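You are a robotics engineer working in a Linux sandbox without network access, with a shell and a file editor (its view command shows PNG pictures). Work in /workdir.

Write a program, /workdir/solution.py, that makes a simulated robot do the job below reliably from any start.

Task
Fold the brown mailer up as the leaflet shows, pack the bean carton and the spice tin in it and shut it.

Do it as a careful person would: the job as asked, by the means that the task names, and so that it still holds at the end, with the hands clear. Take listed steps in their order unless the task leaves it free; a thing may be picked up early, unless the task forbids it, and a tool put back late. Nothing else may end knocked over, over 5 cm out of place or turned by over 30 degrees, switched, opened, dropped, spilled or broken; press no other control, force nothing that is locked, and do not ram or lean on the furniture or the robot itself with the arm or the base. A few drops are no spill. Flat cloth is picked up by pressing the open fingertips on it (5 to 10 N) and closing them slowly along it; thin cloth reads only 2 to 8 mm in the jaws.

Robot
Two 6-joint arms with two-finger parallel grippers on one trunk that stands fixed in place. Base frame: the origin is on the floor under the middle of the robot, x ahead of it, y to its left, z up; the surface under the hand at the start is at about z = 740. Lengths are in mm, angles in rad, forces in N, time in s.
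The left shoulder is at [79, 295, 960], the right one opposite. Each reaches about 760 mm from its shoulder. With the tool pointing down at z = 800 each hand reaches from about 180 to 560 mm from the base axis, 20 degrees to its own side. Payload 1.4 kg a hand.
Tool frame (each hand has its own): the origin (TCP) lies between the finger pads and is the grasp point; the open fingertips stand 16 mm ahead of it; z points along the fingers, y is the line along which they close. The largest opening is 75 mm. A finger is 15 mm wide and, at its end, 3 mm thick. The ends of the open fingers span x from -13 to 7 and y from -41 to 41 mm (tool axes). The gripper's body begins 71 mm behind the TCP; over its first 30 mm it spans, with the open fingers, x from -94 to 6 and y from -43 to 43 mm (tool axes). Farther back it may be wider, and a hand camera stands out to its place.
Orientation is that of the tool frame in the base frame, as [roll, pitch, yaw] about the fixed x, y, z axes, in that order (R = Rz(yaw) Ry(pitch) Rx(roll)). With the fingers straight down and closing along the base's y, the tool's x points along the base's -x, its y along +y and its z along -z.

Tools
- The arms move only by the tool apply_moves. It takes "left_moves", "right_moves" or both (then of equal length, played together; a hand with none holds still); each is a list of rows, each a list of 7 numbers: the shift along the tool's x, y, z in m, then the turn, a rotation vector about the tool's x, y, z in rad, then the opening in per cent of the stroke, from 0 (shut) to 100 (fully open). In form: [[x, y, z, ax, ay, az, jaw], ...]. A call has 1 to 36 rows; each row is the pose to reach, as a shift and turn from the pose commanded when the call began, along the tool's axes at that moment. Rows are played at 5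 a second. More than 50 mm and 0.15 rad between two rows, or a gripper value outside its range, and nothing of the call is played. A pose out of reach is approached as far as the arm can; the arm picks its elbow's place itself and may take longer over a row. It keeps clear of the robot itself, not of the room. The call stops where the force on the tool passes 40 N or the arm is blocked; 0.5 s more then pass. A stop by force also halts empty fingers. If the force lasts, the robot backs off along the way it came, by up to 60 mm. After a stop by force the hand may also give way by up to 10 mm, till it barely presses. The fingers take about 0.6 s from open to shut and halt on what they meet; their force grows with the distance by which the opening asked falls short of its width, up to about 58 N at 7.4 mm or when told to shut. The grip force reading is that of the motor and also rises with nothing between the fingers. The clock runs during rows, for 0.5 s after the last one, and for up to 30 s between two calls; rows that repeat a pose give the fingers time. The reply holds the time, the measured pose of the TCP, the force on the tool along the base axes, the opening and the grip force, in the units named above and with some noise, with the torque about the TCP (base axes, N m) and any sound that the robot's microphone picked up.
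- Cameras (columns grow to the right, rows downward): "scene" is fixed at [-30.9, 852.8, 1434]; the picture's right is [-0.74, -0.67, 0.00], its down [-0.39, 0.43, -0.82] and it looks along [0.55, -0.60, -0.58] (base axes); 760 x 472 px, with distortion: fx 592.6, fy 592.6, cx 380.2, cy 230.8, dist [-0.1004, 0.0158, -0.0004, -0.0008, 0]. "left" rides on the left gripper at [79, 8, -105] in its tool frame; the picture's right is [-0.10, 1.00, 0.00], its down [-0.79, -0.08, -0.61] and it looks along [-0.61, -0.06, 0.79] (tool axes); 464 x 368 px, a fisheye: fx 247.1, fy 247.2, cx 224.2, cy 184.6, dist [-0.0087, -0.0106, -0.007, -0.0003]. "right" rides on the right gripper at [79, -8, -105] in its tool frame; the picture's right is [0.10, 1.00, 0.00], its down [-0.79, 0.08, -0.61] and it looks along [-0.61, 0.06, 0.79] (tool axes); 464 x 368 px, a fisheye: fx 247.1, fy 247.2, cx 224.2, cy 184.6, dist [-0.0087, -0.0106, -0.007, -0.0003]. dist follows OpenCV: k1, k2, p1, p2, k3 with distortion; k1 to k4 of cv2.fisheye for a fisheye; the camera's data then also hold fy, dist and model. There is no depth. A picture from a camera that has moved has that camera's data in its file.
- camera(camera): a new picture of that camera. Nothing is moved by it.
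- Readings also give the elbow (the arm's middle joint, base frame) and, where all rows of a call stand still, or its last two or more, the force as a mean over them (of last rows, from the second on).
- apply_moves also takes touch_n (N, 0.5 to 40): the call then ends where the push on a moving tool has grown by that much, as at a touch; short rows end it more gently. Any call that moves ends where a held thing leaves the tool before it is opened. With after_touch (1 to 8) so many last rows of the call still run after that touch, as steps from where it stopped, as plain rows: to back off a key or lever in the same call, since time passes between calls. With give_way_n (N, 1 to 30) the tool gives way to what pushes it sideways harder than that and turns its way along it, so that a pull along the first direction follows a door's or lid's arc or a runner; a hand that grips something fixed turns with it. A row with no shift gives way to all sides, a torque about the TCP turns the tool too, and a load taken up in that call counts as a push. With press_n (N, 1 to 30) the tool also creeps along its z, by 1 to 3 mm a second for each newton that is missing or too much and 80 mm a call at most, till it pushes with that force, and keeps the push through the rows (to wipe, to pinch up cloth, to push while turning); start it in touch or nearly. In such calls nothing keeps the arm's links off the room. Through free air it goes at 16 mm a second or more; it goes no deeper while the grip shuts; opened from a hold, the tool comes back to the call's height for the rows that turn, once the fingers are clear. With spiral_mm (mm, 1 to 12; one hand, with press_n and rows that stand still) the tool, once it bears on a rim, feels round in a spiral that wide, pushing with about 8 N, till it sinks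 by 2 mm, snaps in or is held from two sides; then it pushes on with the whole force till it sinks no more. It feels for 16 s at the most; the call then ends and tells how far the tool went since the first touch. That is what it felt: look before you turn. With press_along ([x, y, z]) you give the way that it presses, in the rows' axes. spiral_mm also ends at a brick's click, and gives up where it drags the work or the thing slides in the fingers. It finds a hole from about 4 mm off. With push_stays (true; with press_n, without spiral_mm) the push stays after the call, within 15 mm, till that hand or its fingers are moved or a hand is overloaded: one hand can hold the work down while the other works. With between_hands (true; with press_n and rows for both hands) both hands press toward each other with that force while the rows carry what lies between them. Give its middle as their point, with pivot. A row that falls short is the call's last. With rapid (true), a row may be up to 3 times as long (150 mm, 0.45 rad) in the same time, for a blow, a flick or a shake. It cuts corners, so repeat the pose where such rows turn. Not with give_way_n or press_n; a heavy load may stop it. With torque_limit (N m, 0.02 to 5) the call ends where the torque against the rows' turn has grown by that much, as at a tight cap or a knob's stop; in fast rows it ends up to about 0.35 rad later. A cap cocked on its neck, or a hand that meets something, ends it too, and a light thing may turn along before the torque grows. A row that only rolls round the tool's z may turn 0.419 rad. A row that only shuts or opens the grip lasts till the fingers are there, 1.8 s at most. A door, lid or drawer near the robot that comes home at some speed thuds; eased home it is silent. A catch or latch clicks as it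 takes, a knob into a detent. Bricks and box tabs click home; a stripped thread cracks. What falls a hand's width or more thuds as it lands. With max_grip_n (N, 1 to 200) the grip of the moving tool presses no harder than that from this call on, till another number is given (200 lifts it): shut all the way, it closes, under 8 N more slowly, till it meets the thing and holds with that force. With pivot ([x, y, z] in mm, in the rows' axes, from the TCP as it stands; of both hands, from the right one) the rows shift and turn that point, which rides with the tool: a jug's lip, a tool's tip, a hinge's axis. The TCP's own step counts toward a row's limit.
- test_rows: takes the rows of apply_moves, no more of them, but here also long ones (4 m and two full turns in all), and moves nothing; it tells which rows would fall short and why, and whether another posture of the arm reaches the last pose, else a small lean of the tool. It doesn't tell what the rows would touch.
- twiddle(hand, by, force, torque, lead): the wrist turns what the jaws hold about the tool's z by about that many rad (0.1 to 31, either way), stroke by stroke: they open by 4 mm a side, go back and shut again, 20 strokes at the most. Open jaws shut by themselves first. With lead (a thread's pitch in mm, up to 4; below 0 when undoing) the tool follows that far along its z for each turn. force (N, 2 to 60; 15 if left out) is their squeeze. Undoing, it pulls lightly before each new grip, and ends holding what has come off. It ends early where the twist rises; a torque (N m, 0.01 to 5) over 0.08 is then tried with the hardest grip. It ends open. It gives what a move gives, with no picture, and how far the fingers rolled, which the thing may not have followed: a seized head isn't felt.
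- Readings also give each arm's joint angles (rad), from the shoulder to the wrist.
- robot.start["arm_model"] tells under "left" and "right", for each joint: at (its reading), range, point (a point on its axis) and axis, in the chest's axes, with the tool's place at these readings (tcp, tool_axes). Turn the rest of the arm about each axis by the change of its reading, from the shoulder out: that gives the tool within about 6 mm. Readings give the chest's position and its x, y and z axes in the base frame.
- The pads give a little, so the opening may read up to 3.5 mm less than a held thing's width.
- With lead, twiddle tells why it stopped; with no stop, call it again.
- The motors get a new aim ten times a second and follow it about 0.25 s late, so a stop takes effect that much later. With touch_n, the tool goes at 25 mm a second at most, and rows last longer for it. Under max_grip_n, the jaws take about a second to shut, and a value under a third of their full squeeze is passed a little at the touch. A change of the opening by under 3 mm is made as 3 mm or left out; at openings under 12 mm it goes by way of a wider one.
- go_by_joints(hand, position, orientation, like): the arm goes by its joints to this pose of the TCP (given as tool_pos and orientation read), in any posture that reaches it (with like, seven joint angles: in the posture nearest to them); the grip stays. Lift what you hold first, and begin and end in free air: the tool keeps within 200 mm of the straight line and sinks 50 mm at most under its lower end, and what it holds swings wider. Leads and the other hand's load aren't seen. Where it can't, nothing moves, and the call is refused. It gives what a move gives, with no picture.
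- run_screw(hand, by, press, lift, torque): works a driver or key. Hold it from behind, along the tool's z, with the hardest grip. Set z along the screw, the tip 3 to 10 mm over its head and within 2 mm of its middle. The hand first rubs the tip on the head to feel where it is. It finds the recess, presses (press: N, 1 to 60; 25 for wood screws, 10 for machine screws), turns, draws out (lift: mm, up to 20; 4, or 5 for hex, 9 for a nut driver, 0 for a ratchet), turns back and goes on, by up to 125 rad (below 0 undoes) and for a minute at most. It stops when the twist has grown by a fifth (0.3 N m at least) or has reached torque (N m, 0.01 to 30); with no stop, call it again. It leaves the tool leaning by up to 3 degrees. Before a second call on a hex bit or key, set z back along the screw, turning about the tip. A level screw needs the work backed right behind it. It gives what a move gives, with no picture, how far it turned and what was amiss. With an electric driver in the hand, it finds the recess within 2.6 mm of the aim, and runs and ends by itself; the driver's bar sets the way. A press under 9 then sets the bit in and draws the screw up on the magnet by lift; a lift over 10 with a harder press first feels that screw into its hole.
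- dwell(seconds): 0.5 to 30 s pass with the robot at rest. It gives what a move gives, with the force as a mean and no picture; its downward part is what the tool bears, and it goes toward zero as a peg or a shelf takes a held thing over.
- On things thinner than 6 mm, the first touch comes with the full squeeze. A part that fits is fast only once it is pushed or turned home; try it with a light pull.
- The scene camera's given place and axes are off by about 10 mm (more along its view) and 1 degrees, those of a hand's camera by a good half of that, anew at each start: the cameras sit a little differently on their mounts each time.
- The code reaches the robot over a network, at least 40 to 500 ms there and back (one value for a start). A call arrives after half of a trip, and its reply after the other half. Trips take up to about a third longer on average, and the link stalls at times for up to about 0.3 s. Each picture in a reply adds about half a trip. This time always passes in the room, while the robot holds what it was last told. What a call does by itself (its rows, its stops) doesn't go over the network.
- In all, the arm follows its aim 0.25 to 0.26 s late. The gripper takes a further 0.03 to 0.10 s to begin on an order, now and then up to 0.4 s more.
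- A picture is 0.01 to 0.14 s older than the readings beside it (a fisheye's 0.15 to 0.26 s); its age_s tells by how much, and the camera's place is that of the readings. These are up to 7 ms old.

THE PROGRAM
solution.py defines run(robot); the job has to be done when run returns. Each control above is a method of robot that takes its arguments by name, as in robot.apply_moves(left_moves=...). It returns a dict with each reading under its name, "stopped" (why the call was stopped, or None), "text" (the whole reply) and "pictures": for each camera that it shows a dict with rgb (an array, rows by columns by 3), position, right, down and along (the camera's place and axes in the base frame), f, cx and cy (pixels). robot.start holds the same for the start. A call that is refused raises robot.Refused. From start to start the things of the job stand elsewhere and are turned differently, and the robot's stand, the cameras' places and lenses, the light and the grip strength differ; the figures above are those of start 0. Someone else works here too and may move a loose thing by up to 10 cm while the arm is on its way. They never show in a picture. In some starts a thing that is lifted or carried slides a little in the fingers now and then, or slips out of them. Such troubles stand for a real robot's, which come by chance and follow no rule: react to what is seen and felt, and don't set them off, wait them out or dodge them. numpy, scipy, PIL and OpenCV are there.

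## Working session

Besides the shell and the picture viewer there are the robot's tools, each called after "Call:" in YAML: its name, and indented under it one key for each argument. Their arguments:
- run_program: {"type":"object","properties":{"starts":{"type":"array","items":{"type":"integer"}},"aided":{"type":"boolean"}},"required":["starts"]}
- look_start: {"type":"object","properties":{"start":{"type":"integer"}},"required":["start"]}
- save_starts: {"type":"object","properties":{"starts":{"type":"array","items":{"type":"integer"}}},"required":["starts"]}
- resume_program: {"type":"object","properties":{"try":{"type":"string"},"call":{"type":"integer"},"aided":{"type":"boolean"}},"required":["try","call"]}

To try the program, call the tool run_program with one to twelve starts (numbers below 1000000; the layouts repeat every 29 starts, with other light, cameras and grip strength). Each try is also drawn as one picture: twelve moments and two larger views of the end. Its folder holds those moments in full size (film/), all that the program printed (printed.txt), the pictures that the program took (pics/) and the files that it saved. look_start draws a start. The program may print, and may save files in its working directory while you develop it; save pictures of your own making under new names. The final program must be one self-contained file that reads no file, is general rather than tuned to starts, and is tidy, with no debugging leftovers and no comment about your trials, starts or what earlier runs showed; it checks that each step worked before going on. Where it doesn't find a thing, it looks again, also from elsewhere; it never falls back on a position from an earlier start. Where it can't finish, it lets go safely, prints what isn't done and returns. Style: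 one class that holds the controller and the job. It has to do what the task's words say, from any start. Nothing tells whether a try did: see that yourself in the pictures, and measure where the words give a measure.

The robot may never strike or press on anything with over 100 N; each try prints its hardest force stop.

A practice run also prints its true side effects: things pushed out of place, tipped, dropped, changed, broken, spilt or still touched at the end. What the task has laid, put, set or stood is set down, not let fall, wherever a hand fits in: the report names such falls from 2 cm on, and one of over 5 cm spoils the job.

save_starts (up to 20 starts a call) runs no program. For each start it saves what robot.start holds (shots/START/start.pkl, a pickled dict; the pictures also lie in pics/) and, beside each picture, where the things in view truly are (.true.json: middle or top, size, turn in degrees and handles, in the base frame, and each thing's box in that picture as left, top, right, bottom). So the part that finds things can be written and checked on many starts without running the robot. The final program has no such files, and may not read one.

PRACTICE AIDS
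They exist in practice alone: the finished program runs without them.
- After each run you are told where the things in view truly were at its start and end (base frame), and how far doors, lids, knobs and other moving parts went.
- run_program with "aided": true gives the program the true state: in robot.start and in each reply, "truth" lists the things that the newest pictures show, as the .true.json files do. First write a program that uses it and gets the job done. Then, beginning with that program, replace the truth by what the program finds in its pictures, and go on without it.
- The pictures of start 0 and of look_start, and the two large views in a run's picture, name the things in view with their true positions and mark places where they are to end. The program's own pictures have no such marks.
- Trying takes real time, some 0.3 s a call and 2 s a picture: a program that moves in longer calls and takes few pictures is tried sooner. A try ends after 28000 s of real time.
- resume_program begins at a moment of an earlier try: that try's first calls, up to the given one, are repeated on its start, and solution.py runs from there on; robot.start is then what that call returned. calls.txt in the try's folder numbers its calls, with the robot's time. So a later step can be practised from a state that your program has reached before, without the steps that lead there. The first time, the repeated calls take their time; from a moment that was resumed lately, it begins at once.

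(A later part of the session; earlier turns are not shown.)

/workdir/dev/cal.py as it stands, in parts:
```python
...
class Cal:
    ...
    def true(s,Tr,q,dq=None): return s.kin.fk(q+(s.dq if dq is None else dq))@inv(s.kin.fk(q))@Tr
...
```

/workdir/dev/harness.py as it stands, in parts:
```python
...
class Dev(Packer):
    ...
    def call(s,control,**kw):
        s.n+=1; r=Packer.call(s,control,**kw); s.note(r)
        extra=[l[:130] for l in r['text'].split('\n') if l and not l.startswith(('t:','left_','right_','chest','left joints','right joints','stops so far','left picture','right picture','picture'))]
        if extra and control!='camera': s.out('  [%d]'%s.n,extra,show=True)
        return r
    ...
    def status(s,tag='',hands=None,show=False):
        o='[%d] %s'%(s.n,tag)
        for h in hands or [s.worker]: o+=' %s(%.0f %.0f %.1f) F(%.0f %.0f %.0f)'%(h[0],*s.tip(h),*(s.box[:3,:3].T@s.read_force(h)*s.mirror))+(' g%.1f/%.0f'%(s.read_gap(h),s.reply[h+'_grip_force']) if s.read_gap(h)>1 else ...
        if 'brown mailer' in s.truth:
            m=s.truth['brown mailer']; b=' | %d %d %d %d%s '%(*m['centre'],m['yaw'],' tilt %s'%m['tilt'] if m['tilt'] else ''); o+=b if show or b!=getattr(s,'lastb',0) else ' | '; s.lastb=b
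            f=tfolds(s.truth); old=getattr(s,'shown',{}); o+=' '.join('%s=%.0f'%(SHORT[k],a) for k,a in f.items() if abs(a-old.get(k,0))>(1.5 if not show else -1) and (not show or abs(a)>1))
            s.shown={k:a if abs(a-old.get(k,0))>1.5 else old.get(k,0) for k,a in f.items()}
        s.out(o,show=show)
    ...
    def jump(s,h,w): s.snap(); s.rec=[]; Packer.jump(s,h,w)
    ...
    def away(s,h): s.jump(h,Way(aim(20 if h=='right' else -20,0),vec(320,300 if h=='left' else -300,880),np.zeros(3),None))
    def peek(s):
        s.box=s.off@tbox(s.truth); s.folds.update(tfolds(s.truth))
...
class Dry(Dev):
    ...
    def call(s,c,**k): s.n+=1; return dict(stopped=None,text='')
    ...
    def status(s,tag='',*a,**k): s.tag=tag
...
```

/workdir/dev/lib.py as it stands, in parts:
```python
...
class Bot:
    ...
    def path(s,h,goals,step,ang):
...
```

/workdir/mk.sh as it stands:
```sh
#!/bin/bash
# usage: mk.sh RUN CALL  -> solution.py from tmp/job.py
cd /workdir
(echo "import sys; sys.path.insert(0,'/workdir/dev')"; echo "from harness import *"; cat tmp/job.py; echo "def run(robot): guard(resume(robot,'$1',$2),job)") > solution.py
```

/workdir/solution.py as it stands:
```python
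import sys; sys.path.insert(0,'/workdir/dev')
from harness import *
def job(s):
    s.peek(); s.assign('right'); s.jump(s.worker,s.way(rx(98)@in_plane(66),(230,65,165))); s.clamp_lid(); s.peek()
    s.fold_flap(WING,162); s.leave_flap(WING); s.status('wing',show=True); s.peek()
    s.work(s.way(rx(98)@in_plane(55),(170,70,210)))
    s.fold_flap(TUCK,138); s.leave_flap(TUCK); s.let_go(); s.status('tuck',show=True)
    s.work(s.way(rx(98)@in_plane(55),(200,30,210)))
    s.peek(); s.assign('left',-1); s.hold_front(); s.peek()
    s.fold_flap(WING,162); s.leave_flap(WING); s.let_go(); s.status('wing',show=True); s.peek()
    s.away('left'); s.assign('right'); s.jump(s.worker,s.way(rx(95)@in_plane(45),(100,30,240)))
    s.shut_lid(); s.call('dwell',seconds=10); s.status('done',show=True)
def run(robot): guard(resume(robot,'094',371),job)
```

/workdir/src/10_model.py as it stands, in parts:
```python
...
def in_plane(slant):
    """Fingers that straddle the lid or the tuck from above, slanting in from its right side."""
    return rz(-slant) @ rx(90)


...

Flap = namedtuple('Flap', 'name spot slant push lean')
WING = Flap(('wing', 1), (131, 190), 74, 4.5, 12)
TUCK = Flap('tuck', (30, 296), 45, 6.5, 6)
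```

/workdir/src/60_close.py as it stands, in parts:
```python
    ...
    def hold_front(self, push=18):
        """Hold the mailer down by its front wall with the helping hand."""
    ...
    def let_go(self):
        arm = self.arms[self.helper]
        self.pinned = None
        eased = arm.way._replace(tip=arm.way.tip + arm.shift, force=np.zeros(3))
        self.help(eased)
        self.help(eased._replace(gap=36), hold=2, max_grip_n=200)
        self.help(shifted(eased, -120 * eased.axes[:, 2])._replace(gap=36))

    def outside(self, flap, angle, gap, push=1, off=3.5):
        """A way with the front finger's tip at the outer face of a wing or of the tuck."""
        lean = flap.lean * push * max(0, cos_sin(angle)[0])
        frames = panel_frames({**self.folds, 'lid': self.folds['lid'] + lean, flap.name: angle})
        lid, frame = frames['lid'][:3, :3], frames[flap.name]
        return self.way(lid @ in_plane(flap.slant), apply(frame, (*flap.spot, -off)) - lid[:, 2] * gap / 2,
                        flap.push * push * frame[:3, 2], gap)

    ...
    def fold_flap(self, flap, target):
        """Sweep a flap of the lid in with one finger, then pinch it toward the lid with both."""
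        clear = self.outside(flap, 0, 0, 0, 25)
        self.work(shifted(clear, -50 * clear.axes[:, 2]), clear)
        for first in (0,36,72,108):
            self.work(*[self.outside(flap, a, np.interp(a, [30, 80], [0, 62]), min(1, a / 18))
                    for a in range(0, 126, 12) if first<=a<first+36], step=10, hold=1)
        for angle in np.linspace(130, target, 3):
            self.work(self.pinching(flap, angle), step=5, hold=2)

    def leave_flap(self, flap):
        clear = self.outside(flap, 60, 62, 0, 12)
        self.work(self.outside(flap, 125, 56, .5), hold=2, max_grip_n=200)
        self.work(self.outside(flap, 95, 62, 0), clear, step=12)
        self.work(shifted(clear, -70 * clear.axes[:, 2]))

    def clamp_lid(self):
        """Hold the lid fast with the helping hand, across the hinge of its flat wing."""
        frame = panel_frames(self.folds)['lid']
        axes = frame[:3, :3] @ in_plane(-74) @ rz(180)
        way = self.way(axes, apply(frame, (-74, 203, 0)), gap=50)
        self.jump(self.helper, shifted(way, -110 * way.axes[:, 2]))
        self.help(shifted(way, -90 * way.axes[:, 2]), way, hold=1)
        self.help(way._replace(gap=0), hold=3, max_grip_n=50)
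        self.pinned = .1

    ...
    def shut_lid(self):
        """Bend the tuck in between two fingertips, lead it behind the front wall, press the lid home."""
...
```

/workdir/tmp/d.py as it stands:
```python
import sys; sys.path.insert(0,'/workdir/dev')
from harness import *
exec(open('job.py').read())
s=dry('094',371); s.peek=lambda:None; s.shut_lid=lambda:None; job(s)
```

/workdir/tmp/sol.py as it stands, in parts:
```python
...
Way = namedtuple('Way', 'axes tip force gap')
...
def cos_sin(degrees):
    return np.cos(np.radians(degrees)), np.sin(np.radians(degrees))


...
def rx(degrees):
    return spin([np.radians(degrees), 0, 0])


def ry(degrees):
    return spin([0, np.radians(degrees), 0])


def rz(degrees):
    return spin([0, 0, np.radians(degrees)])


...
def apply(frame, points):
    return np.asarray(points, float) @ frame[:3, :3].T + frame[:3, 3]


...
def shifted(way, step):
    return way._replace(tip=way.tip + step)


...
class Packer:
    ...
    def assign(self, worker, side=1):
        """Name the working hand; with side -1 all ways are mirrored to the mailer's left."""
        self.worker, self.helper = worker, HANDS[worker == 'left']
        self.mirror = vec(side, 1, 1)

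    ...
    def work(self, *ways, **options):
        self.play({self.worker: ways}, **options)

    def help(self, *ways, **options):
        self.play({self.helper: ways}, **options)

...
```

```bash
cd /workdir; python3 - <<'E'
p='src/10_model.py'; t=open(p).read()
t=t.replace("(131, 190), 74, 4.5, 12)","(131, 190), (55, 74), 4.5, 12)").replace("(30, 296), 45, 6.5, 6)","(30, 296), (45, 45), 6.5, 6)")
t=t.replace("'name spot slant push lean'","'name spot slants push lean'")
open(p,'w').write(t)
p='src/60_close.py'; t=open(p).read()
t=t.replace("return self.way(lid @ in_plane(flap.slant), apply","return self.way(lid @ in_plane(np.interp(angle, [60, 130], flap.slants)), apply")
t=t.replace("in_plane(flap.slant),","in_plane(flap.slants[1]),")
t=t.replace("""        axes = frame[:3, :3] @ in_plane(-74) @ rz(180)
        way = self.way(axes, apply(frame, (-74, 203, 0)), gap=50)
        self.jump(self.helper, shifted(way, -110 * way.axes[:, 2]))
        self.help(shifted(way, -90 * way.axes[:, 2]), way, hold=1)
""","""        clear, near, way = (self.way(frame[:3, :3] @ in_plane(-slant) @ rz(180), apply(frame, (x, y, 0)), gap=50)
                            for slant, x, y in ((50, -180, 260), (55, -140, 230), (74, -74, 203)))
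        self.jump(self.helper, clear)
        self.help(clear, near, way, hold=1)
""")
t=t.replace("self.help(shifted(eased, -120 * eased.axes[:, 2])._replace(gap=36))","self.help(Way(eased.axes @ ry(15 * (eased.axes[2, 2] > -.45)), eased.tip - 110 * eased.axes[:, 2], eased.force, 36))")
open(p,'w').write(t)
E
cat > tmp/job.py <<'E'
def job(s):
    s.peek(); s.assign('right'); s.jump(s.worker,s.way(rx(98)@in_plane(55),(220,65,175))); s.clamp_lid(); s.peek()
    s.fold_flap(WING,162); s.leave_flap(WING); s.status('wing',show=True); s.peek()
    s.work(s.way(rx(98)@in_plane(50),(150,70,220)))
    s.fold_flap(TUCK,138); s.leave_flap(TUCK); s.let_go(); s.status('tuck',show=True)
    s.work(s.way(rx(98)@in_plane(55),(200,30,210)))
    s.peek(); s.assign('left',-1); s.hold_front(); s.peek()
    s.fold_flap(WING,162); s.leave_flap(WING); s.let_go(); s.status('wing',show=True); s.peek()
    s.away('left'); s.assign('right'); s.jump(s.worker,s.way(rx(95)@in_plane(45),(100,30,240)))
    s.shut_lid(); s.call('dwell',seconds=10); s.status('done',show=True)
E
./mk.sh 094 371; cd tmp; python3 d.py 2>&1 | cut -c1-170 | grep -v '^ ' | head -30; python3 - <<'E'
import sys; sys.path.insert(0,'/workdir/dev')
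from harness import *
a=rx(90)@in_plane(74); print((a@ry(15))[:,2]*100,(rx(90)@in_plane(59))[:,2]*100)
E
```

```text
fold_flap:719      ! r body-wingR -1@[ 67 43 129.]
fold_flap:719      ! r body-wingR -0@[ 63 45 129.]
leave_flap:723      ! r body-wingR 3@[ 72 52 129.]
fold_flap:714      ! r J4 lim 8@[ 65 72 272.]
fold_flap:716      ! r body-tuck 2@[ 30 44 168.]
fold_flap:719      ! r body-tuck -1@[ 30 40 161.]
fold_flap:719      ! r body-tuck 0@[ 30 39 155.]
fold_flap:719      ! r mot-tuck 4@[ 30 40 153.]
leave_flap:723      ! r body-tuck 1@[ 30 43 164.]
leave_flap:724      ! r body-tuck 3@[ 30 40 175.]
fold_flap:719      ! l body-wingL -1@[-67 43 129.]
fold_flap:719      ! l body-wingL -0@[-63 45 129.]
leave_flap:723      ! l body-wingL 3@[-72 52 129.]
[-86.  -0. -52.] [-86.  -0. -52.]
```

Call:
resume_program:
  try: "094_start12"
  call: 371
  aided: true

```text
start 12: the program ran to its end; ended at 838 s after 70 calls; force stops 0; side effects: none; picture: runs/099_start12/film.png
truly, at the start (base frame, mm): brown mailer middle [376.0, -12.0, 741.0], turned -94.0 degrees; bean carton middle [499.0, 350.0, 751.0], turned -21.0 degrees; brown mailer inside top [380.0, -13.0, 743.0], turned -94.0 degrees; spice tin middle [559.0, -252.0, 749.0], turned -167.0 degrees; brown mailer right inner wall middle [361.0, -223.0, 741.0], turned to 0.0 degrees (shut 90.0, open 0.0); brown mailer right wall top middle [364.0, -187.0, 741.0], turned to 0.0 degrees (shut 90.0, open 0.0); brown mailer right outer wall middle [367.0, -149.0, 741.0], turned to 0.0 degrees (shut 90.0, open 0.0); brown mailer right front ear middle [273.0, -133.0, 741.0], turned to -0.0 degrees (shut 90.0, open 0.0); brown mailer left inner wall middle [391.0, 199.0, 741.0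], turned to 0.0 degrees (shut 90.0, open 0.0); brown mailer right back ear middle [461.0, -146.0, 741.0], turned to 0.0 degrees (shut 90.0, open 0.0); brown mailer left wall top middle [388.0, 162.0, 741.0], turned to 0.0 degrees (shut 90.0, open 0.0); brown mailer left front ear middle [291.0, 122.0, 741.0], turned to -0.0 degrees (shut 90.0, open 0.0)
truly, at the end (base frame, mm): brown mailer middle [446.0, -11.0, 741.0], turned -86.0 degrees; bean carton middle [462.0, 23.0, 754.0], turned -88.0 degrees; brown mailer inside top [450.0, -11.0, 743.0], turned -86.0 degrees; spice tin middle [454.0, -67.0, 752.0], turned -177.0 degrees; brown mailer tuck flap middle [388.0, -15.0, 804.0], turned to 99.8 degrees (shut 90.0, open 0.0); brown mailer lid middle [448.0, -11.0, 822.0], turned to 77.1 degrees (shut 90.0, open 0.0); brown mailer front wall middle [384.0, -15.0, 775.0], turned to 89.4 degrees (shut 90.0, open 0.0); brown mailer right lid wing middle [448.0, -103.0, 797.0], turned to 88.9 degrees (shut 90.0, open 0.0); brown mailer left wall top middle [439.0, 89.0, 809.0], turned to 94.7 degrees (shut 90.0, open 0.0); brown mailer right wall top middle [452.0, -111.0, 809.0], turned to 93.8 degrees (shut 90.0, open 0.0); brown mailer left front ear middle [405.0, 87.0, 774.0], turned to 89.5 degrees (shut 90.0, open 0.0); brown mailer right front ear middle [418.0, -113.0, 774.0], turned to 89.5 degrees (shut 90.0, open 0.0); brown mailer left lid wing middle [441.0, 105.0, 830.0], turned to -17.9 degrees (shut 90.0, open 0.0); brown mailer left inner wall middle [439.0, 85.0, 775.0], turned to 84.7 degrees (shut 90.0, open 0.0); brown mailer right inner wall middle [452.0, -107.0, 776.0], turned to 85.5 degrees (shut 90.0, open 0.0); brown mailer back wall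 middle [507.0, -7.0, 776.0], turned to 90.7 degrees (shut 90.0, open 0.0)
truly, parts that move: brown mailer right inner wall turns from 90 (shut) to 0 (open) degrees: 0 at the start, 0 to 98.7 on the way, 85.5 at the end; brown mailer right wall top turns from 90 (shut) to 0 (open) degrees: 0 at the start, 0 to 94.9 on the way, 93.8 at the end; brown mailer right outer wall turns from 90 (shut) to 0 (open) degrees: 0 at the start, 0 to 89.7 on the way, 89.6 at the end; brown mailer right front ear turns from 90 (shut) to 0 (open) degrees: -0 at the start, -0 to 89.6 on the way, 89.5 at the end; brown mailer left inner wall turns from 90 (shut) to 0 (open) degrees: 0 at the start, 0 to 95.2 on the way, 84.7 at the end; brown mailer right back ear turns from 90 (shut) to 0 (open) degrees: 0 at the start, 0 to 89.6 on the way, 89.5 at the end; brown mailer left wall top turns from 90 (shut) to 0 (open) degrees: 0 at the start, 0 to 94.7 on the way, 94.7 at the end; brown mailer left front ear turns from 90 (shut) to 0 (open) degrees: -0 at the start, -0 to 89.6 on the way, 89.5 at the end
[386] wing r(178 58 170.1) F(-1 -3 -1) g61.9/0 | 446 -10 742 -90 innerR=99 topR=81 outerR=90 fearR=90 innerL=95 bearR=90 topL=84 fearL=90 outerL=90 front=89 bearL=90 back=90 lid=5 wingR=86
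[401] tuck r(81 37 269.9) F(0 1 -1) g62.3/0 | 448 -12 741 -90 innerR=99 topR=81 outerR=90 fearR=90 innerL=95 bearR=90 topL=84 fearL=90 outerL=90 front=89 bearL=90 back=90 lid=6 tuck=78 wingR=86
[420] wing l(180 51 169.1) F(1 -1 -1) g61.6/0 | 445 -8 741 -88 innerR=98 topR=82 outerR=90 fearR=90 innerL=90 bearR=90 topL=90 fearL=90 outerL=90 front=90 bearL=90 back=91 wingL=20 lid=8 tuck=65 wingR=76
[441] done r(-0 -43 100.5) F(-1 1 -1) g69.9/0 | 446 -11 741 -86 innerR=86 topR=94 outerR=90 fearR=90 innerL=85 bearR=90 topL=95 fearL=90 outerL=90 front=89 bearL=90 back=91 wingL=-18 lid=77 tuck=100 wingR=89
[441] end l(-313 -118 142.0) F(-0 1 -0) g61.6/0 r(-0 -43 100.5) F(-1 1 -1) g69.9/0 | 446 -11 741 -86 innerR=86 topR=94 outerR=90 fearR=90 innerL=85 bearR=90 topL=95 fearL=90 outerL=90 front=89 bearL=90 back=91 wingL=-18 lid=77 tuck=100 wingR=89
```

```bash
cd /workdir; cut -c1-150 runs/099*/trace.txt | sed 's/innerR=9.*back=9.//'
```

```text
[374] clamp_lid:733 l(-73 55 141.3) F(0 -0 1) g49.8/0 | 
[375] clamp_lid:734 l(-73 56 142.4) F(-0 -0 2) g2.3/54 | 445 -12 742 -90 
[376] fold_flap:714 r(132 78 131.4) F(0 -0 1) | 444 -12 742 -90 
[377] fold_flap:716 r(127 23 120.0) F(1 5 0) | 444 -11 742 -92 lid=7 wingR=45
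[378] fold_flap:716 r(111 30 125.9) F(2 -2 -0) g37.2/0 | 444 -12 742 -92 wingR=70
[379] fold_flap:716 r(89 50 130.7) F(2 0 2) g61.9/0 | 444 -11 742 -91 wingR=96
[380] fold_flap:716 r(74 54 129.7) F(2 -1 0) g61.9/0 | 445 -12 742 -91 wingR=119
[381] fold_flap:719 r(69 42 125.6) F(3 4 -1) g32.7/0 | 445 -10 742 -91 wingR=124
[382] fold_flap:719 r(61 47 125.1) F(2 -2 0) g23.2/1 | 446 -10 742 -90 wingR=144
[383] fold_flap:719 r(57 54 125.3) F(1 -5 1) g15.2/0 | 447 -10 742 -90 lid=5 wingR=161
[384] leave_flap:723 r(74 52 126.0) F(0 -0 -2) g55.9/0 | 447 -10 741 -90 wingR=118
[385] leave_flap:724 r(121 60 129.5) F(-0 -1 -0) g61.9/0 | 446 -10 742 -90 wingR=86
[386] leave_flap:725 r(178 58 170.1) F(-1 -3 -1) g61.9/0 | 
[386] wing r(178 58 170.1) F(-1 -3 -1) g61.9/0 | 446 -10 742 -90 innerR=99 topR=81 outerR=90 fearR=90 innerL=95 bearR=90 topL=84 fearL=90 outerL=90 fr
[387] job:6 r(149 67 219.3) F(0 -0 -1) g61.9/0 | 
[388] fold_flap:714 r(31 66 233.6) F(-0 0 1) | 446 -10 741 -90 
[389] fold_flap:716 r(33 17 223.5) F(-1 7 2) | 449 -10 742 -93 wingL=2 lid=10 tuck=28
[390] fold_flap:716 r(35 17 203.4) F(0 -1 2) g36.9/0 | 446 -12 742 -92 lid=8 tuck=68
[391] fold_flap:716 r(37 25 175.6) F(-0 -2 4) g61.9/1 | 447 -13 741 -90 tuck=98
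[392] fold_flap:716 r(37 41 160.2) F(0 -4 2) g61.9/1 | 447 -13 742 -90 tuck=120
[393] fold_flap:719 r(29 37 158.9) F(1 3 3) g37.6/3 | 449 -11 742 -91 wingL=0 tuck=130
[394] fold_flap:719 r(27 37 156.1) F(2 -4 2) g37.2/0 | 
[395] fold_flap:719 r(27 39 155.6) F(1 -1 3) g33.1/1 | 448 -11 742 -91 tuck=135
[396] leave_flap:723 r(33 42 160.5) F(1 -5 1) g56.2/1 | 448 -12 742 -90 tuck=124
[397] leave_flap:724 r(30 43 220.8) F(-1 1 0) g62.3/0 | tuck=78
[398] leave_flap:725 r(80 40 270.1) F(0 1 -1) g62.3/0 | 
[399] let_go:692 l(-72 57 141.7) F(0 -2 1) g2.3/54 | 
[400] let_go:693 l(-72 58 140.5) F(-0 2 0) g36.1/0 | 448 -12 741 -90 
[401] let_go:694 l(-177 57 175.1) F(0 -2 -1) g36.1/0 | 
[401] tuck r(81 37 269.9) F(0 1 -1) g62.3/0 | 448 -12 741 -90 innerR=99 topR=81 outerR=90 fearR=90 innerL=95 bearR=90 topL=84 fearL=90 outerL=90 front
[402] job:8 r(202 27 207.4) F(0 -0 1) g62.3/0 | 
[404] hold_front:681 r(-21 -63 42.1) F(-1 -2 2) g40.3/0 | 
[405] hold_front:682 r(-20 -61 42.4) F(-1 -2 1) g2.7/33 | 450 -11 741 -90 
[406] hold_front:685 r(-23 -64 38.0) F(-1 -0 19) g2.7/33 | 450 -11 742 -90 
[407] fold_flap:714 l(132 75 130.4) F(1 -1 1) | 
[408] fold_flap:716 l(129 25 120.3) F(2 5 0) | wingL=26
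[409] fold_flap:716 l(118 35 122.7) F(7 -1 3) g36.5/0 | 449 -11 742 -90 tilt 1 topL=86 wingL=42 lid=20
[410] fold_flap:716 l(98 62 127.9) F(6 2 2) g61.2/0 | innerL=90 topL=90 wingL=36 wingR=84
     ! r body-tuck -1@[ 21 -67 42.] r body-wingR 0@[ 21 -67 42.]
[411] fold_flap:716 l(80 69 130.2) F(5 2 2) g61.2/0 | 449 -12 742 -90 wingL=20 wingR=82
     ! r body-wingR 1@[ 21 -67 42.]
[412] fold_flap:719 l(72 56 130.5) F(5 6 1) g31.9/0 | 
[413] fold_flap:719 l(63 53 129.0) F(4 -1 3) g24.3/0 | tuck=68
     ! l body-wingL -1@[-61 41 128.]
[414] fold_flap:719 l(55 53 129.0) F(1 -3 1) g15.2/0 | 
     ! l body-wingL -0@[-58 44 129.]
[415] leave_flap:723 l(71 64 134.4) F(-3 4 -0) g55.1/0 | 447 -9 742 -89 tilt 1 topR=82
     ! r body-wingR 3@[ 20 -67 42.]
[416] leave_flap:724 l(121 58 129.9) F(-1 -3 0) g61.6/0 | 445 -8 742 -88 back=91 lid=16
[417] leave_flap:725 l(179 55 168.6) F(-1 1 -1) g61.6/0 | 
     ! r body-tuck -0@[ 22 -64 42.]
[418] let_go:692 r(-20 -66 43.3) F(-0 1 -2) g2.7/54 | 
[419] let_go:693 r(-19 -64 43.8) F(-0 0 -1) g35.7/0 | 445 -8 741 -88 
[420] let_go:694 r(-110 -59 107.5) F(-0 1 -2) g35.7/0 | lid=8 tuck=65 wingR=76
[420] wing l(180 51 169.1) F(1 -1 -1) g61.6/0 | 445 -8 741 -88 innerR=98 topR=82 outerR=90 fearR=90 innerL=90 bearR=90 topL=90 fearL=90 outerL=90 fron
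[423] shut_lid:755 r(1 36 203.5) F(-1 0 2) g58.5/0 | 451 -10 741 -85 wingR=77
[424] shut_lid:757 r(1 20 183.0) F(-1 4 1) g55.5/0 | lid=18 tuck=82
[425] shut_lid:757 r(-1 13 165.8) F(-0 1 1) g45.6/1 | 450 -10 741 -85 innerR=97 tuck=102 wingR=79
[426] shut_lid:757 r(-4 11 152.3) F(1 4 6) g34.2/2 | 451 -10 741 -85 innerR=91 topR=88 lid=25 tuck=121 wingR=82
[427] shut_lid:760 r(-4 1 141.5) F(-0 1 4) g34.6/2 | 450 -10 742 -85 innerR=86 topR=95 wingL=18 lid=33 tuck=123 wingR=86
[428] shut_lid:760 r(-3 -9 127.9) F(-1 2 4) g35.7/3 | wingL=7 lid=42 wingR=88
[429] shut_lid:760 r(-2 -15 118.0) F(-1 1 4) g38.8/2 | 451 -10 742 -86 topL=92 wingL=2 lid=49 tuck=120
[430] shut_lid:760 r(-2 -19 106.3) F(1 -2 6) g38.8/2 | innerL=86 topL=94 wingL=-2 lid=57
[431] shut_lid:760 r(-1 -21 97.1) F(-0 -1 5) g42.2/2 | 453 -10 741 -86 wingL=-7 lid=64 tuck=114
[432] shut_lid:760 r(-1 -23 88.2) F(-1 -1 3) g46.0/1 | 454 -10 741 -86 wingL=-12 lid=70 tuck=108
[433] shut_lid:762 r(-1 -43 90.4) F(-1 4 1) g69.9/1 | 445 -11 741 -86 wingL=-10 lid=65 tuck=105
[434] shut_lid:762 r(-1 -48 80.5) F(1 1 4) g69.9/1 | wingL=-14 lid=72 tuck=103
[435] shut_lid:762 r(-0 -50 71.1) F(1 0 5) g69.9/1 | lid=79 tuck=99
[436] shut_lid:762 r(-0 -51 65.0) F(1 1 4) g69.9/1 | lid=84 tuck=95
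[437] shut_lid:762 r(-1 -51 61.0) F(1 0 5) g69.9/1 | lid=87 tuck=92
[438] shut_lid:762 r(0 -51 56.9) F(2 -5 10) g69.9/0 | innerL=85 lid=89 tuck=90
[439] shut_lid:763 r(1 -52 66.7) F(-1 1 -1) g69.9/1 | 446 -11 741 -86 lid=85 tuck=94
[440] shut_lid:764 r(-0 -43 100.1) F(-1 1 -1) g69.9/0 | wingL=-18 lid=77 tuck=100
[441] done r(-0 -43 100.5) F(-1 1 -1) g69.9/0 | 446 -11 741 -86 innerR=86 topR=94 outerR=90 fearR=90 innerL=85 bearR=90 topL=95 fearL=90 outerL=90 fro
[441] end l(-313 -118 142.0) F(-0 1 -0) g61.6/0 r(-0 -43 100.5) F(-1 1 -1) g69.9/0 | 446 -11 741 -86 innerR=86 topR=94 outerR=90 fearR=90 innerL=85 be
```

```bash
cd /workdir; python3 - <<'E'
p='src/10_model.py'; t=open(p).read()
t=t.replace("(131, 190), (55, 74), 4.5, 12)","(134, 181), (55, 72), 4, 9)")
open(p,'w').write(t)
p='src/60_close.py'; t=open(p).read()
t=t.replace("""                        flap.push * push * frame[:3, 2], gap)""","""                        flap.push * push * (frame[:3, 2] - .7 * (flap is WING) * upright * frame[:3, 0]), gap)""")
t=t.replace("""        lean = flap.lean * push * max(0, cos_sin(angle)[0])
""","""        upright = max(0, cos_sin(angle)[0])
        lean = flap.lean * push * upright
""")
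t=t.replace("for first in (0,36,72,108):","for first in range(0,126,12):").replace("if first<=a<first+36]","if first<=a<first+12]")
open(p,'w').write(t)
E
cat > tmp/job.py <<'E'
def job(s):
    s.peek()
    s.fold_flap(WING,162); s.leave_flap(WING); s.let_go(); s.status('wing',show=True); s.peek()
    s.away('left'); s.assign('right'); s.jump(s.worker,s.way(rx(95)@in_plane(45),(100,30,240)))
    s.shut_lid(); s.call('dwell',seconds=10); s.status('done',show=True)
E
./mk.sh 099 406
```

```text
(no output)
```

Call:
resume_program:
  try: "099_start12"
  call: 406
  aided: true

```text
start 12: the program ran to its end; ended at 846 s after 42 calls; force stops 0; side effects: none; picture: runs/100_start12/film.png
truly, at the start (base frame, mm): brown mailer middle [376.0, -12.0, 741.0], turned -94.0 degrees; bean carton middle [499.0, 350.0, 751.0], turned -21.0 degrees; brown mailer inside top [380.0, -13.0, 743.0], turned -94.0 degrees; spice tin middle [559.0, -252.0, 749.0], turned -167.0 degrees; brown mailer right inner wall middle [361.0, -223.0, 741.0], turned to 0.0 degrees (shut 90.0, open 0.0); brown mailer right wall top middle [364.0, -187.0, 741.0], turned to 0.0 degrees (shut 90.0, open 0.0); brown mailer right outer wall middle [367.0, -149.0, 741.0], turned to 0.0 degrees (shut 90.0, open 0.0); brown mailer right front ear middle [273.0, -133.0, 741.0], turned to -0.0 degrees (shut 90.0, open 0.0); brown mailer left inner wall middle [391.0, 199.0, 741.0], turned to 0.0 degrees (shut 90.0, open 0.0); brown mailer right back ear middle [461.0, -146.0, 741.0], turned to 0.0 degrees (shut 90.0, open 0.0); brown mailer left wall top middle [388.0, 162.0, 741.0], turned to 0.0 degrees (shut 90.0, open 0.0); brown mailer left front ear middle [291.0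, 122.0, 741.0], turned to -0.0 degrees (shut 90.0, open 0.0)
truly, at the end (base frame, mm): brown mailer middle [443.0, -11.0, 741.0], turned -86.0 degrees; bean carton middle [460.0, 24.0, 754.0], turned -87.0 degrees; brown mailer inside top [447.0, -10.0, 743.0], turned -86.0 degrees; spice tin middle [452.0, -66.0, 752.0], turned -177.0 degrees; brown mailer tuck flap middle [386.0, -15.0, 804.0], turned to 99.8 degrees (shut 90.0, open 0.0); brown mailer lid middle [445.0, -11.0, 822.0], turned to 77.1 degrees (shut 90.0, open 0.0); brown mailer front wall middle [381.0, -15.0, 775.0], turned to 89.6 degrees (shut 90.0, open 0.0); brown mailer right lid wing middle [446.0, -103.0, 798.0], turned to 88.9 degrees (shut 90.0, open 0.0); brown mailer right wall top middle [450.0, -111.0, 809.0], turned to 93.8 degrees (shut 90.0, open 0.0); brown mailer left wall top middle [436.0, 89.0, 809.0], turned to 94.5 degrees (shut 90.0, open 0.0); brown mailer right front ear middle [416.0, -113.0, 774.0], turned to 89.5 degrees (shut 90.0, open 0.0); brown mailer left front ear middle [402.0, 87.0, 774.0], turned to 89.5 degrees (shut 90.0, open 0.0); brown mailer left lid wing middle [438.0, 105.0, 830.0], turned to -17.9 degrees (shut 90.0, open 0.0); brown mailer right inner wall middle [450.0, -107.0, 776.0], turned to 85.5 degrees (shut 90.0, open 0.0); brown mailer left inner wall middle [436.0, 85.0, 775.0], turned to 84.9 degrees (shut 90.0, open 0.0); brown mailer back wall middle [504.0, -6.0, 776.0], turned to 90.6 degrees (shut 90.0, open 0.0)
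truly, parts that move: brown mailer right inner wall turns from 90 (shut) to 0 (open) degrees: 0 at the start, 0 to 98.7 on the way, 85.5 at the end; brown mailer right wall top turns from 90 (shut) to 0 (open) degrees: 0 at the start, 0 to 94.9 on the way, 93.8 at the end; brown mailer right outer wall turns from 90 (shut) to 0 (open) degrees: 0 at the start, 0 to 89.7 on the way, 89.6 at the end; brown mailer right front ear turns from 90 (shut) to 0 (open) degrees: -0 at the start, -0 to 89.6 on the way, 89.5 at the end; brown mailer left inner wall turns from 90 (shut) to 0 (open) degrees: 0 at the start, 0 to 95.2 on the way, 84.9 at the end; brown mailer right back ear turns from 90 (shut) to 0 (open) degrees: 0 at the start, 0 to 89.6 on the way, 89.5 at the end; brown mailer left wall top turns from 90 (shut) to 0 (open) degrees: 0 at the start, 0 to 94.5 on the way, 94.5 at the end; brown mailer left front ear turns from 90 (shut) to 0 (open) degrees: -0 at the start, -0 to 89.6 on the way, 89.5 at the end
[427] wing l(181 49 160.3) F(-0 1 -2) g62.3/0 | 445 -9 741 -89 innerR=98 topR=82 outerR=90 fearR=90 innerL=94 bearR=90 topL=86 fearL=90 outerL=90 front=90 bearL=90 back=91 wingL=18 lid=8 tuck=65 wingR=76
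[448] done r(2 -43 99.4) F(-0 -0 -1) g70.3/0 | 443 -11 741 -86 innerR=86 topR=94 outerR=90 fearR=90 innerL=85 bearR=90 topL=94 fearL=90 outerL=90 front=90 bearL=90 back=91 wingL=-18 lid=77 tuck=100 wingR=89
[448] end l(-312 -123 141.7) F(-0 1 -0) g62.3/0 r(2 -43 99.4) F(-0 -0 -1) g70.3/0 | 443 -11 741 -86 innerR=86 topR=94 outerR=90 fearR=90 innerL=85 bearR=90 topL=94 fearL=90 outerL=90 front=90 bearL=90 back=91 wingL=-18 lid=77 tuck=100 wingR=89
```

```bash
cd /workdir; cut -c1-150 runs/100*/trace.txt | sed 's/innerR=9.*back=9.//'
```

```text
[407] fold_flap:715 l(135 75 119.3) F(0 -3 0) | 
[408] fold_flap:717 l(135 58 119.7) F(1 5 -1) | 
[409] fold_flap:717 l(132 40 116.7) F(1 4 -1) | wingL=10
[410] fold_flap:717 l(128 31 116.2) F(1 5 -1) | wingL=20
[411] fold_flap:717 l(124 30 116.2) F(4 3 -1) g8.0/0 | wingL=28
[412] fold_flap:717 l(121 34 117.9) F(5 -2 2) g22.4/0 | 449 -10 742 -90 wingL=32
[413] fold_flap:717 l(117 41 118.1) F(5 -1 2) g37.2/0 | 448 -10 742 -89 wingL=34 lid=21 wingR=84
[414] fold_flap:717 l(114 50 117.7) F(6 1 2) g52.1/0 | 447 -10 742 -89 topL=86
     ! r body-tuck -1@[ 21 -66 42.] r body-wingR 1@[ 21 -66 42.]
[415] fold_flap:717 l(109 56 116.2) F(9 -1 3) g61.9/0 | wingL=36
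[416] fold_flap:717 l(100 61 116.4) F(10 -1 3) g61.9/0 | wingL=34
[417] fold_flap:717 l(89 69 120.8) F(5 3 2) g61.6/0 | wingL=18
[418] fold_flap:717 l(78 70 123.1) F(5 3 3) g61.9/0 | wingR=82
[419] fold_flap:720 l(69 56 122.8) F(6 6 3) g34.6/0 | 
     ! l body-wingL -1@[-66 43 119.]
[420] fold_flap:720 l(60 55 120.7) F(4 2 3) g26.2/0 | topR=81
     ! r body-wingR -0@[ 21 -65 42.]
[421] fold_flap:720 l(53 55 118.2) F(0 -3 1) g16.0/0 | tuck=67
[422] leave_flap:724 l(69 63 126.0) F(-2 5 -0) g55.9/0 | 444 -8 742 -87 
     ! l body-wingL 3@[-69 48 120.] r body-wingR 2@[ 21 -65 42.]
[423] leave_flap:725 l(122 58 120.3) F(-1 -3 1) g62.3/0 | 442 -6 742 -87 back=91
[424] leave_flap:726 l(182 54 160.0) F(-1 0 -1) g62.3/0 | lid=16
     ! r body-wingR -1@[ 23 -61 42.]
[425] let_go:692 r(-20 -66 44.9) F(-0 -0 -4) g2.7/54 | 444 -8 742 -89 
     ! r body-tuck -0@[ 23 -61 42.]
[426] let_go:693 r(-20 -65 45.2) F(0 0 -2) g35.3/0 | 445 -9 741 -89 
[427] let_go:694 r(-109 -60 107.7) F(-0 1 -1) g35.3/0 | lid=8 tuck=65 wingR=76
[427] wing l(181 49 160.3) F(-0 1 -2) g62.3/0 | 445 -9 741 -89 innerR=98 topR=82 outerR=90 fearR=90 innerL=94 bearR=90 topL=86 fearL=90 outerL=90 fron
[430] shut_lid:756 r(2 38 204.3) F(0 0 1) g58.5/0 | 450 -10 741 -86 
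[431] shut_lid:758 r(2 22 182.6) F(-1 5 2) g55.5/0 | lid=18 tuck=82 wingR=78
[432] shut_lid:758 r(-1 10 163.9) F(-0 3 1) g45.6/1 | lid=20 tuck=102 wingR=80
[433] shut_lid:758 r(-4 10 151.7) F(0 3 6) g34.2/1 | innerR=92 topR=88 lid=25 tuck=122 wingR=82
[434] shut_lid:761 r(-5 3 142.3) F(0 1 5) g34.6/3 | 450 -10 742 -86 innerR=86 topR=95 wingL=16 lid=31 tuck=124 wingR=85
[435] shut_lid:761 r(-4 -10 128.4) F(-2 2 3) g35.7/3 | 450 -10 741 -86 innerL=90 topL=90 wingL=7 lid=42 tuck=122 wingR=88
[436] shut_lid:761 r(-3 -14 120.4) F(1 -1 6) g39.1/2 | wingL=4 lid=48 tuck=119
[437] shut_lid:761 r(-1 -20 105.5) F(1 -2 7) g39.1/3 | 450 -10 742 -86 innerL=86 topL=94 wingL=-3 lid=57
[438] shut_lid:761 r(-2 -22 96.8) F(1 -2 5) g42.6/2 | 452 -10 742 -86 wingL=-7 lid=64 tuck=114
[439] shut_lid:761 r(-1 -23 88.9) F(1 -2 4) g43.3/2 | 454 -10 741 -86 wingL=-12 lid=69 tuck=112
[440] shut_lid:763 r(-2 -44 90.2) F(-2 3 2) g70.7/2 | 443 -11 742 -86 wingL=-9 lid=65 tuck=105
[441] shut_lid:763 r(-1 -48 80.6) F(1 1 5) g70.3/1 | 442 -11 741 -86 wingL=-14 lid=72 tuck=102
[442] shut_lid:763 r(-1 -50 72.4) F(1 1 4) g70.3/0 | lid=79 tuck=99
[443] shut_lid:763 r(-1 -51 65.8) F(0 0 4) g70.3/0 | lid=84 tuck=95
[444] shut_lid:763 r(-1 -52 60.2) F(1 -1 5) g70.3/0 | lid=88 tuck=92
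[445] shut_lid:763 r(-1 -51 58.5) F(2 -2 10) g70.3/0 | 443 -11 741 -86 
[446] shut_lid:764 r(2 -51 66.7) F(-1 1 -1) g70.3/0 | lid=85 tuck=94
[447] shut_lid:765 r(1 -44 99.0) F(-0 -1 -2) g70.3/0 | wingL=-18 lid=77 tuck=100
[448] done r(2 -43 99.4) F(-0 -0 -1) g70.3/0 | 443 -11 741 -86 innerR=86 topR=94 outerR=90 fearR=90 innerL=85 bearR=90 topL=94 fearL=90 outerL=90 fron
[448] end l(-312 -123 141.7) F(-0 1 -0) g62.3/0 r(2 -43 99.4) F(-0 -0 -1) g70.3/0 | 443 -11 741 -86 innerR=86 topR=94 outerR=90 fearR=90 innerL=85 bea
```

```bash
cd /workdir; cut -c1-150 runs/097*/trace.txt | sed -n '1,14p'; cd tmp; python3 - <<'E'
import sys; sys.path.insert(0,'/workdir/dev')
from harness import *
for run,ns in (('097',(377,378,379,398,399,400)),('100',range(406,415))):
  st=pickle.load(open(glob.glob('/workdir/runs/%s*/states.pkl'%run)[0],'rb'))
  for n in ns:
    d=pickle.loads(st[n]); tr=d['reply'].get('truth') or []
    print(run,n,{t['name'][13:]:t.get('now') for t in tr if any(k in t['name'] for k in('lid','tuck','back wall'))})
E
```

```text
[374] hold_front:682 l(-36 -62 38.1) F(-0 -2 1) g40.3/0 | 
[375] hold_front:683 l(-34 -62 37.6) F(-0 0 2) g2.7/33 | 447 -13 741 -90 
[376] hold_front:686 l(-39 -65 32.4) F(-0 1 18) g2.7/33 | 447 -13 742 -90 
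[377] fold_flap:715 r(136 77 136.0) F(1 4 -1) | 
[378] fold_flap:717 r(131 21 125.7) F(3 4 0) | 447 -13 741 -90 lid=14 wingR=38
[379] fold_flap:717 r(114 25 129.7) F(1 -2 -0) g37.6/0 | 447 -13 742 -90 innerR=97 topR=83 wingR=64
     ! l wrist-tuck 2@[-35 -68 38.]
[380] fold_flap:717 r(86 43 135.1) F(2 -4 -0) g61.9/0 | lid=8 tuck=-1 wingR=100
     ! l wrist-tuck 3@[-35 -68 38.]
[381] fold_flap:717 r(69 51 135.9) F(2 -2 0) g61.9/0 | 447 -13 741 -90 lid=0 wingR=119
[382] fold_flap:720 r(66 39 129.8) F(2 4 -0) g36.9/0 | lid=6 wingR=129
[383] fold_flap:720 r(58 44 129.3) F(2 -4 1) g27.4/1 | wingR=145
[384] fold_flap:720 r(54 51 130.4) F(2 -4 -0) g16.3/0 | wingR=161
[385] leave_flap:724 r(68 46 132.9) F(0 3 -1) g56.2/0 | 447 -13 742 -90 lid=4 wingR=123
097 377 {'right lid wing': -0.1, 'back wall': 89.4, 'lid': 5.3}
097 378 {'right lid wing': 37.5, 'back wall': 89.9, 'lid': 13.9}
097 379 {'right lid wing': 64.2, 'back wall': 89.8, 'lid': 13.9}
097 398 {'left lid wing': 0.0, 'right lid wing': 86.4, 'back wall': 89.9, 'lid': 6.5}
097 399 {'left lid wing': 40.4, 'right lid wing': 86.4, 'back wall': 90.1}
097 400 {'left lid wing': 67.1, 'right lid wing': 86.4, 'back wall': 90.1}
100 406 {'left lid wing': 0.3, 'back wall': 89.8, 'right lid wing': 86.2, 'lid': 6.3}
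100 407 {'left lid wing': 0.3, 'back wall': 89.8, 'right lid wing': 86.2}
100 408 {'left lid wing': 0.6, 'right lid wing': 86.2, 'back wall': 89.8}
100 409 {'left lid wing': 9.7, 'right lid wing': 86.2}
100 410 {'left lid wing': 20.4, 'right lid wing': 86.1}
100 411 {'left lid wing': 28.4, 'right lid wing': 85.6}
100 412 {'left lid wing': 31.8, 'right lid wing': 84.7}
100 413 {'left lid wing': 34.3, 'right lid wing': 84.2, 'lid': 20.7}
100 414 {'left lid wing': 35.8, 'right lid wing': 83.8, 'lid': 21.3}
```

```bash
cd /workdir; ls shots/3 shots/3/pics; python3 -c "
import json,glob
t=json.load(open(glob.glob('shots/3/pics/*scene.true.json')[0])); print(set(x['name'] for x in (t if isinstance(t,list) else t['things'])))"; ls tmp | tr '\n' ' '; cat dev/mont.py; cat dev/vis.py dev/cal.py
```

```text
shots/3:
pics
start.pkl

shots/3/pics:
000_left.json
000_left.png
000_left.true.json
000_right.json
000_right.png
000_right.true.json
000_scene.json
000_scene.png
000_scene.true.json
{'brown mailer left back ear', 'brown mailer left wall top', 'brown mailer front wall', 'brown mailer left inner wall', 'brown mailer back wall', 'bean carton', 'brown mailer left outer wall', 'brown mailer left front ear', 'brown mailer right wall top', 'brown mailer inside', 'brown mailer right outer wall', 'brown mailer right inner wall', 'brown mailer right front ear', 'spice tin', 'brown mailer left lid wing', 'brown mailer'}
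S.npy a.png b.png body.pkl c.png c1.py c2.py c3.py c4.py cal.pkl cal1.py cal2.py cal3.py cal4.py collB.pkl d.py e.py fing.py g.py job.py job_back.py job_front.py k.py k2.py k3.py k4.py k5.py k6.py k7.py k8.py lay.py m.png o.py reach.py roll1.py sol.py t.py top.py import sys,cv2,glob,numpy as np
# mont.py run pattern scale cols [from] [to]
run,pat,sc,cols=sys.argv[1],sys.argv[2],float(sys.argv[3]),int(sys.argv[4])
d=glob.glob('/workdir/runs/%s*'%run)[0]
fs=sorted(f for p in pat.split(',') for f in glob.glob(d+'/'+p))
a=int(sys.argv[5]) if len(sys.argv)>5 else 0; z=int(sys.argv[6]) if len(sys.argv)>6 else None
fs=fs[a:z]; ims=[]
for f in fs:
    i=cv2.imread(f); i=cv2.resize(i,None,fx=sc,fy=sc,interpolation=cv2.INTER_CUBIC if sc>1 else cv2.INTER_AREA)
    if ('left' in f or 'right' in f) and '/pics/' in f: i=i[::-1,::-1].copy()
    cv2.putText(i,f.split('/')[-1][:-4],(5,18),0,.6,(0,0,255),2); ims.append(i)
H=max(i.shape[0] for i in ims);W=max(i.shape[1] for i in ims)
ims=[cv2.copyMakeBorder(i,0,H-i.shape[0],0,W-i.shape[1],0) for i in ims]
while len(ims)%cols: ims.append(ims[0]*0)
cv2.imwrite('/workdir/tmp/m.png',np.vstack([np.hstack(ims[i:i+cols]) for i in range(0,len(ims),cols)]))
from lib import *
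from scipy.ndimage import map_coordinates
def brown(pic):
    im=cv2.GaussianBlur(pic['rgb'].astype('f4'),(0,0),.7)+4
    return np.log(im[...,0]/im[...,2]),im.mean(-1)
HALF=[(10,-129),(100,-129),None,(101,-128),(131,-125),(155.5,-112),(155.5,-67),None,(159,-62),(170,-62),None,(174,-58.5),(242,-55.7),(242,-46),None,(245,-41),(245,-24),None,(242,-18),(242,18),None,(245,24),(245,41),None,(242,46),(242,55.7),(174,58.5),None,(170,62),(159,62),None,(155.5,67),(155.5,112),(131,125),(112,127),None,(110,140.5),(122,150),(133,162),(143,175),(149,185),(149,222),(96,241.5),None,(86,254),(86,292),(81,304),(69,310.5),(0,310.5)]
def samples(half,ds=4):
    P=[];N=[]
    for a,b in zip(half,half[1:]):
        if a is None or b is None: continue
        a,b=A(*a),A(*b);l=np.linalg.norm(b-a);n=max(1,int(l/ds));d=(b-a)/l
        for i in range(n): P.append(a+(b-a)*(i+.5)/n);N.append([d[1],-d[0]])
    P,N=np.array(P),np.array(N)
    P=np.r_[P,P*[-1,1]];N=np.r_[N,N*[-1,1]]
    return np.c_[P,0*P[:,0]+2.],np.c_[N,0*P[:,0]]
def fit_flat(pic,C,half=None,wins=(24,12,6,3,3),show=None):
    """C: box->camera"""
    P,N=samples(half or HALF); S,V=brown(pic); H,Wd=S.shape
    for w in wins:
        uv=project(pic,xf(C,P)); n=project(pic,xf(C,P+N*.5))-uv
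        tg=project(pic,xf(C,P+np.cross(N,[0,0,.5])))-uv; tg/=np.linalg.norm(tg,axis=1)[:,None]
        m=np.c_[tg[:,1],-tg[:,0]]; m*=np.sign((m*n).sum(1))[:,None]
        t=np.arange(-w-3,w+3.1,.5); Q=uv[:,None]+m[:,None]*t[None,:,None]
        s=map_coordinates(S,[Q[...,1],Q[...,0]],order=1,cval=np.nan);v=map_coordinates(V,[Q[...,1],Q[...,0]],order=1,cval=np.nan)
        g=s[:,:-12]+s[:,2:-10]+s[:,4:-8]-s[:,8:-4]-s[:,10:-2]-s[:,12:]; g/=3
        g[~(v[:,12:]>v[:,:-12]*.9)]=0; g=np.nan_to_num(g)
        k=np.argmax(g*(1-.3*np.abs(t[6:-6])/w),1); i=np.arange(len(P)); kk=np.clip(k,1,g.shape[1]-2)
        a,b_,c=g[i,kk-1],g[i,kk],g[i,kk+1]; off=t[6:-6][kk]+.5*np.clip(.5*(a-c)/np.minimum(a-2*b_+c,-1e-6),-1,1)
        ok=(b_>.15)&(k==kk); tgt=uv+m*off[:,None]
        for it in range(4):
            f=lambda x:((project(pic,xf(T(rv(x[3:]),x[:3])@C,P[ok]))-tgt[ok])*m[ok]).sum(1)
            r=f(np.zeros(6)); Jm=np.stack([(f(np.eye(6)[j]*1e-4)-r)/1e-4 for j in range(6)],1)
            wt=1/(1+(r/max(.7,w/4))**2)
            x=-np.linalg.solve(Jm.T@(Jm*wt[:,None])+np.diag([1e-2]*3+[3e2]*3),Jm.T@(wt*r)); C=T(rv(x[3:]),x[:3])@C
    return C,int((np.abs(r)<1).sum()),float(np.median(np.abs(r)))
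def rect(pic,C,s=3,x0=-260,x1=260,y0=-145,y1=325,z=2.):
    X,Y=np.meshgrid(np.arange(x0,x1,1/s),np.arange(y1,y0,-1/s)); Pc=xf(C,np.stack([X,Y,0*X+z],-1))
    uv=project(pic,Pc).astype('f4'); return cv2.remap(pic['rgb'][...,::-1].copy(),uv[...,0],uv[...,1],cv2.INTER_CUBIC)
from vis import *
from scipy.optimize import least_squares
def twist(x): return T(rv(x[3:6]),x[:3])
def untwist(M): return np.r_[M[:3,3],logr(M[:3,:3])]
ZI=A(12,5,0,-10,-20,-30,-40); XI=A(-3.5,-11,-15.4,-22.2,-28.8,-35.5,-42.6)
ZO=A(14.5,11,5,0,-10,-20,-30,-40,-50,-56); TO=A(2.95,3.8,4.8,5.8,7.3,10.9,15.15,19.3,23.4,24.85)
def finger_model(g=37.5):
    zi=np.arange(10,-40,-2.); zo=np.arange(14,-56,-2.); P=[];Tg=[];N=[]
    for s in (1,-1):
        fi=lambda z:np.c_[np.interp(-z,-ZI,XI),0*z+s*g,z]; fo=lambda z:np.c_[0*z+6.5,s*(g+np.interp(-z,-ZO,TO)),z]
        P+=[fi(zi),fo(zo),[[5,s*(g+1),16.35]]*3]; Tg+=[fi(zi-.5)-fi(zi),fo(zo-.5)-fo(zo),[[0,.5,0]]*3]; N+=[np.tile([0,-s,0],(len(zi),1)),np.tile([0,s,0],(len(zo),1)),[[0,0,1]]*3]
    return np.concatenate(P),np.concatenate(Tg),np.concatenate(N).astype(float)
def fsearch(pic,V,C,mod,w):
    P,Tg,N=mod; uv=project(pic,xf(C,P)); tg=project(pic,xf(C,P+Tg))-uv; tg/=np.linalg.norm(tg,axis=1)[:,None]
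    m=np.c_[tg[:,1],-tg[:,0]]; m*=np.sign((m*(project(pic,xf(C,P+N))-uv)).sum(1))[:,None]
    t=np.arange(-w-1.5,w+1.6,.5); Q=uv[:,None]+m[:,None]*t[None,:,None]
    v=map_coordinates(V,[Q[...,1],Q[...,0]],order=1,mode='nearest'); g=v[:,6:]+v[:,5:-1]+v[:,4:-2]-v[:,2:-4]-v[:,1:-5]-v[:,:-6]
    k=np.argmax(g,1);i=np.arange(len(P));kk=np.clip(k,1,g.shape[1]-2);a,b,c=g[i,kk-1],g[i,kk],g[i,kk+1]
    off=t[3:-3][kk]+.5*np.clip(.5*(a-c)/np.minimum(a-2*b+c,-1e-6),-1,1)
    return uv+m*off[:,None],m,(k==kk)&(b>25)
def fit_mount(pics,nominal):
    """nominal: camera in tool. returns x with true = twist(x)@nominal"""
    V=np.median([cv2.GaussianBlur(p['rgb'].astype('f4').mean(-1),(0,0),.6) for p in pics],0); pic=pics[0]; mod=finger_model(); x=np.zeros(6)
    for w in (28,14,7,3,3):
        tgt,m,ok=fsearch(pic,V,inv(twist(x)@nominal),mod,w)
        f=lambda x:np.r_[((project(pic,xf(inv(twist(x)@nominal),mod[0]))-tgt)*m).sum(1)*ok,x/[6,6,6,.012,.012,.012]*1.5]
        r=least_squares(f,x,loss='cauchy',f_scale=max(.7,w/4),x_scale=[1,1,1,.01,.01,.01]); x=r.x
    return x,r.jac.T@r.jac,(np.abs(r.fun[:-6])[ok]<.7).sum()
def flat_info(pic,C):
    P,N=samples(HALF); uv=project(pic,xf(C,P)); H,W=pic['rgb'].shape[:2]; S,V=brown(pic)
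    ui=project(pic,xf(C,P-4*N)); uo=project(pic,xf(C,P+4*N)); g=lambda I,u: map_coordinates(I,[u[:,1],u[:,0]],order=1,cval=np.nan)
    ok=(g(S,ui)-g(S,uo)>.2)&(g(V,uo)>g(V,ui)*.9); tg=project(pic,xf(C,P+np.cross(N,[0,0,.5])))-uv; tg/=np.linalg.norm(tg,axis=1)[:,None]; m=np.c_[tg[:,1],-tg[:,0]]
    Jm=np.stack([((project(pic,xf(twist(np.eye(6)[j]*1e-4)@C,P))-uv)*m).sum(1)[ok]/1e-4 for j in range(6)],1)
    cov=inv(Jm.T@Jm/1.5**2+np.diag([1e-4]*3+[1.]*3))+np.diag([.4**2]*3+[.0015**2]*3)
    return np.linalg.cholesky(inv(cov)).T
SQ=np.radians([.7,.7,.9,1.5,2,2.5])
class Cal:
    def __init__(s,kin,nominal): s.kin=kin; s.nominal=nominal; s.dq=np.zeros(6); s.mx=np.zeros(6)
    def true(s,Tr,q,dq=None): return s.kin.fk(q+(s.dq if dq is None else dq))@inv(s.kin.fk(q))@Tr
    def cam(s,pic,q,dq=None,mx=None): return s.true(camT(pic)@inv(s.nominal),q,dq)@twist(s.mx if mx is None else mx)@s.nominal
def bundle(cals,obs,mounts,M0):
    hs=list(cals)
    def res(p):
        M=M0@T(rv([0,0,p[2]]),[p[0],p[1],0]); out=[]
        for i,h in enumerate(hs):
            dq,mx=p[3+12*i:9+12*i],p[9+12*i:15+12*i]
            out+=[dq/SQ,mounts[h][1]@(mx-mounts[h][0])]
            for pic,q,C,Lw in obs[h]: out.append(Lw@untwist(inv(cals[h].cam(pic,q,dq,mx))@M@inv(C)))
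        return np.concatenate(out)
    p0=np.concatenate([np.zeros(3)]+[np.r_[np.zeros(6),mounts[h][0]] for h in hs])
    r=least_squares(res,p0,loss='soft_l1',f_scale=1.5,x_scale=[1,1,.01]+([.01]*6+[1]*3+[.01]*3)*len(hs)); p=r.x
    for i,h in enumerate(hs): cals[h].dq,cals[h].mx=p[3+12*i:9+12*i],p[9+12*i:15+12*i]
    return M0@T(rv([0,0,p[2]]),[p[0],p[1],0]),r
def mount_obs(pics,nominal):
    x,I,n=fit_mount(pics,nominal); cov=inv(I)*.6**2+np.diag([.3**2]*3+[.002**2]*3)
    return x,np.linalg.cholesky(inv(cov)).T,n
```

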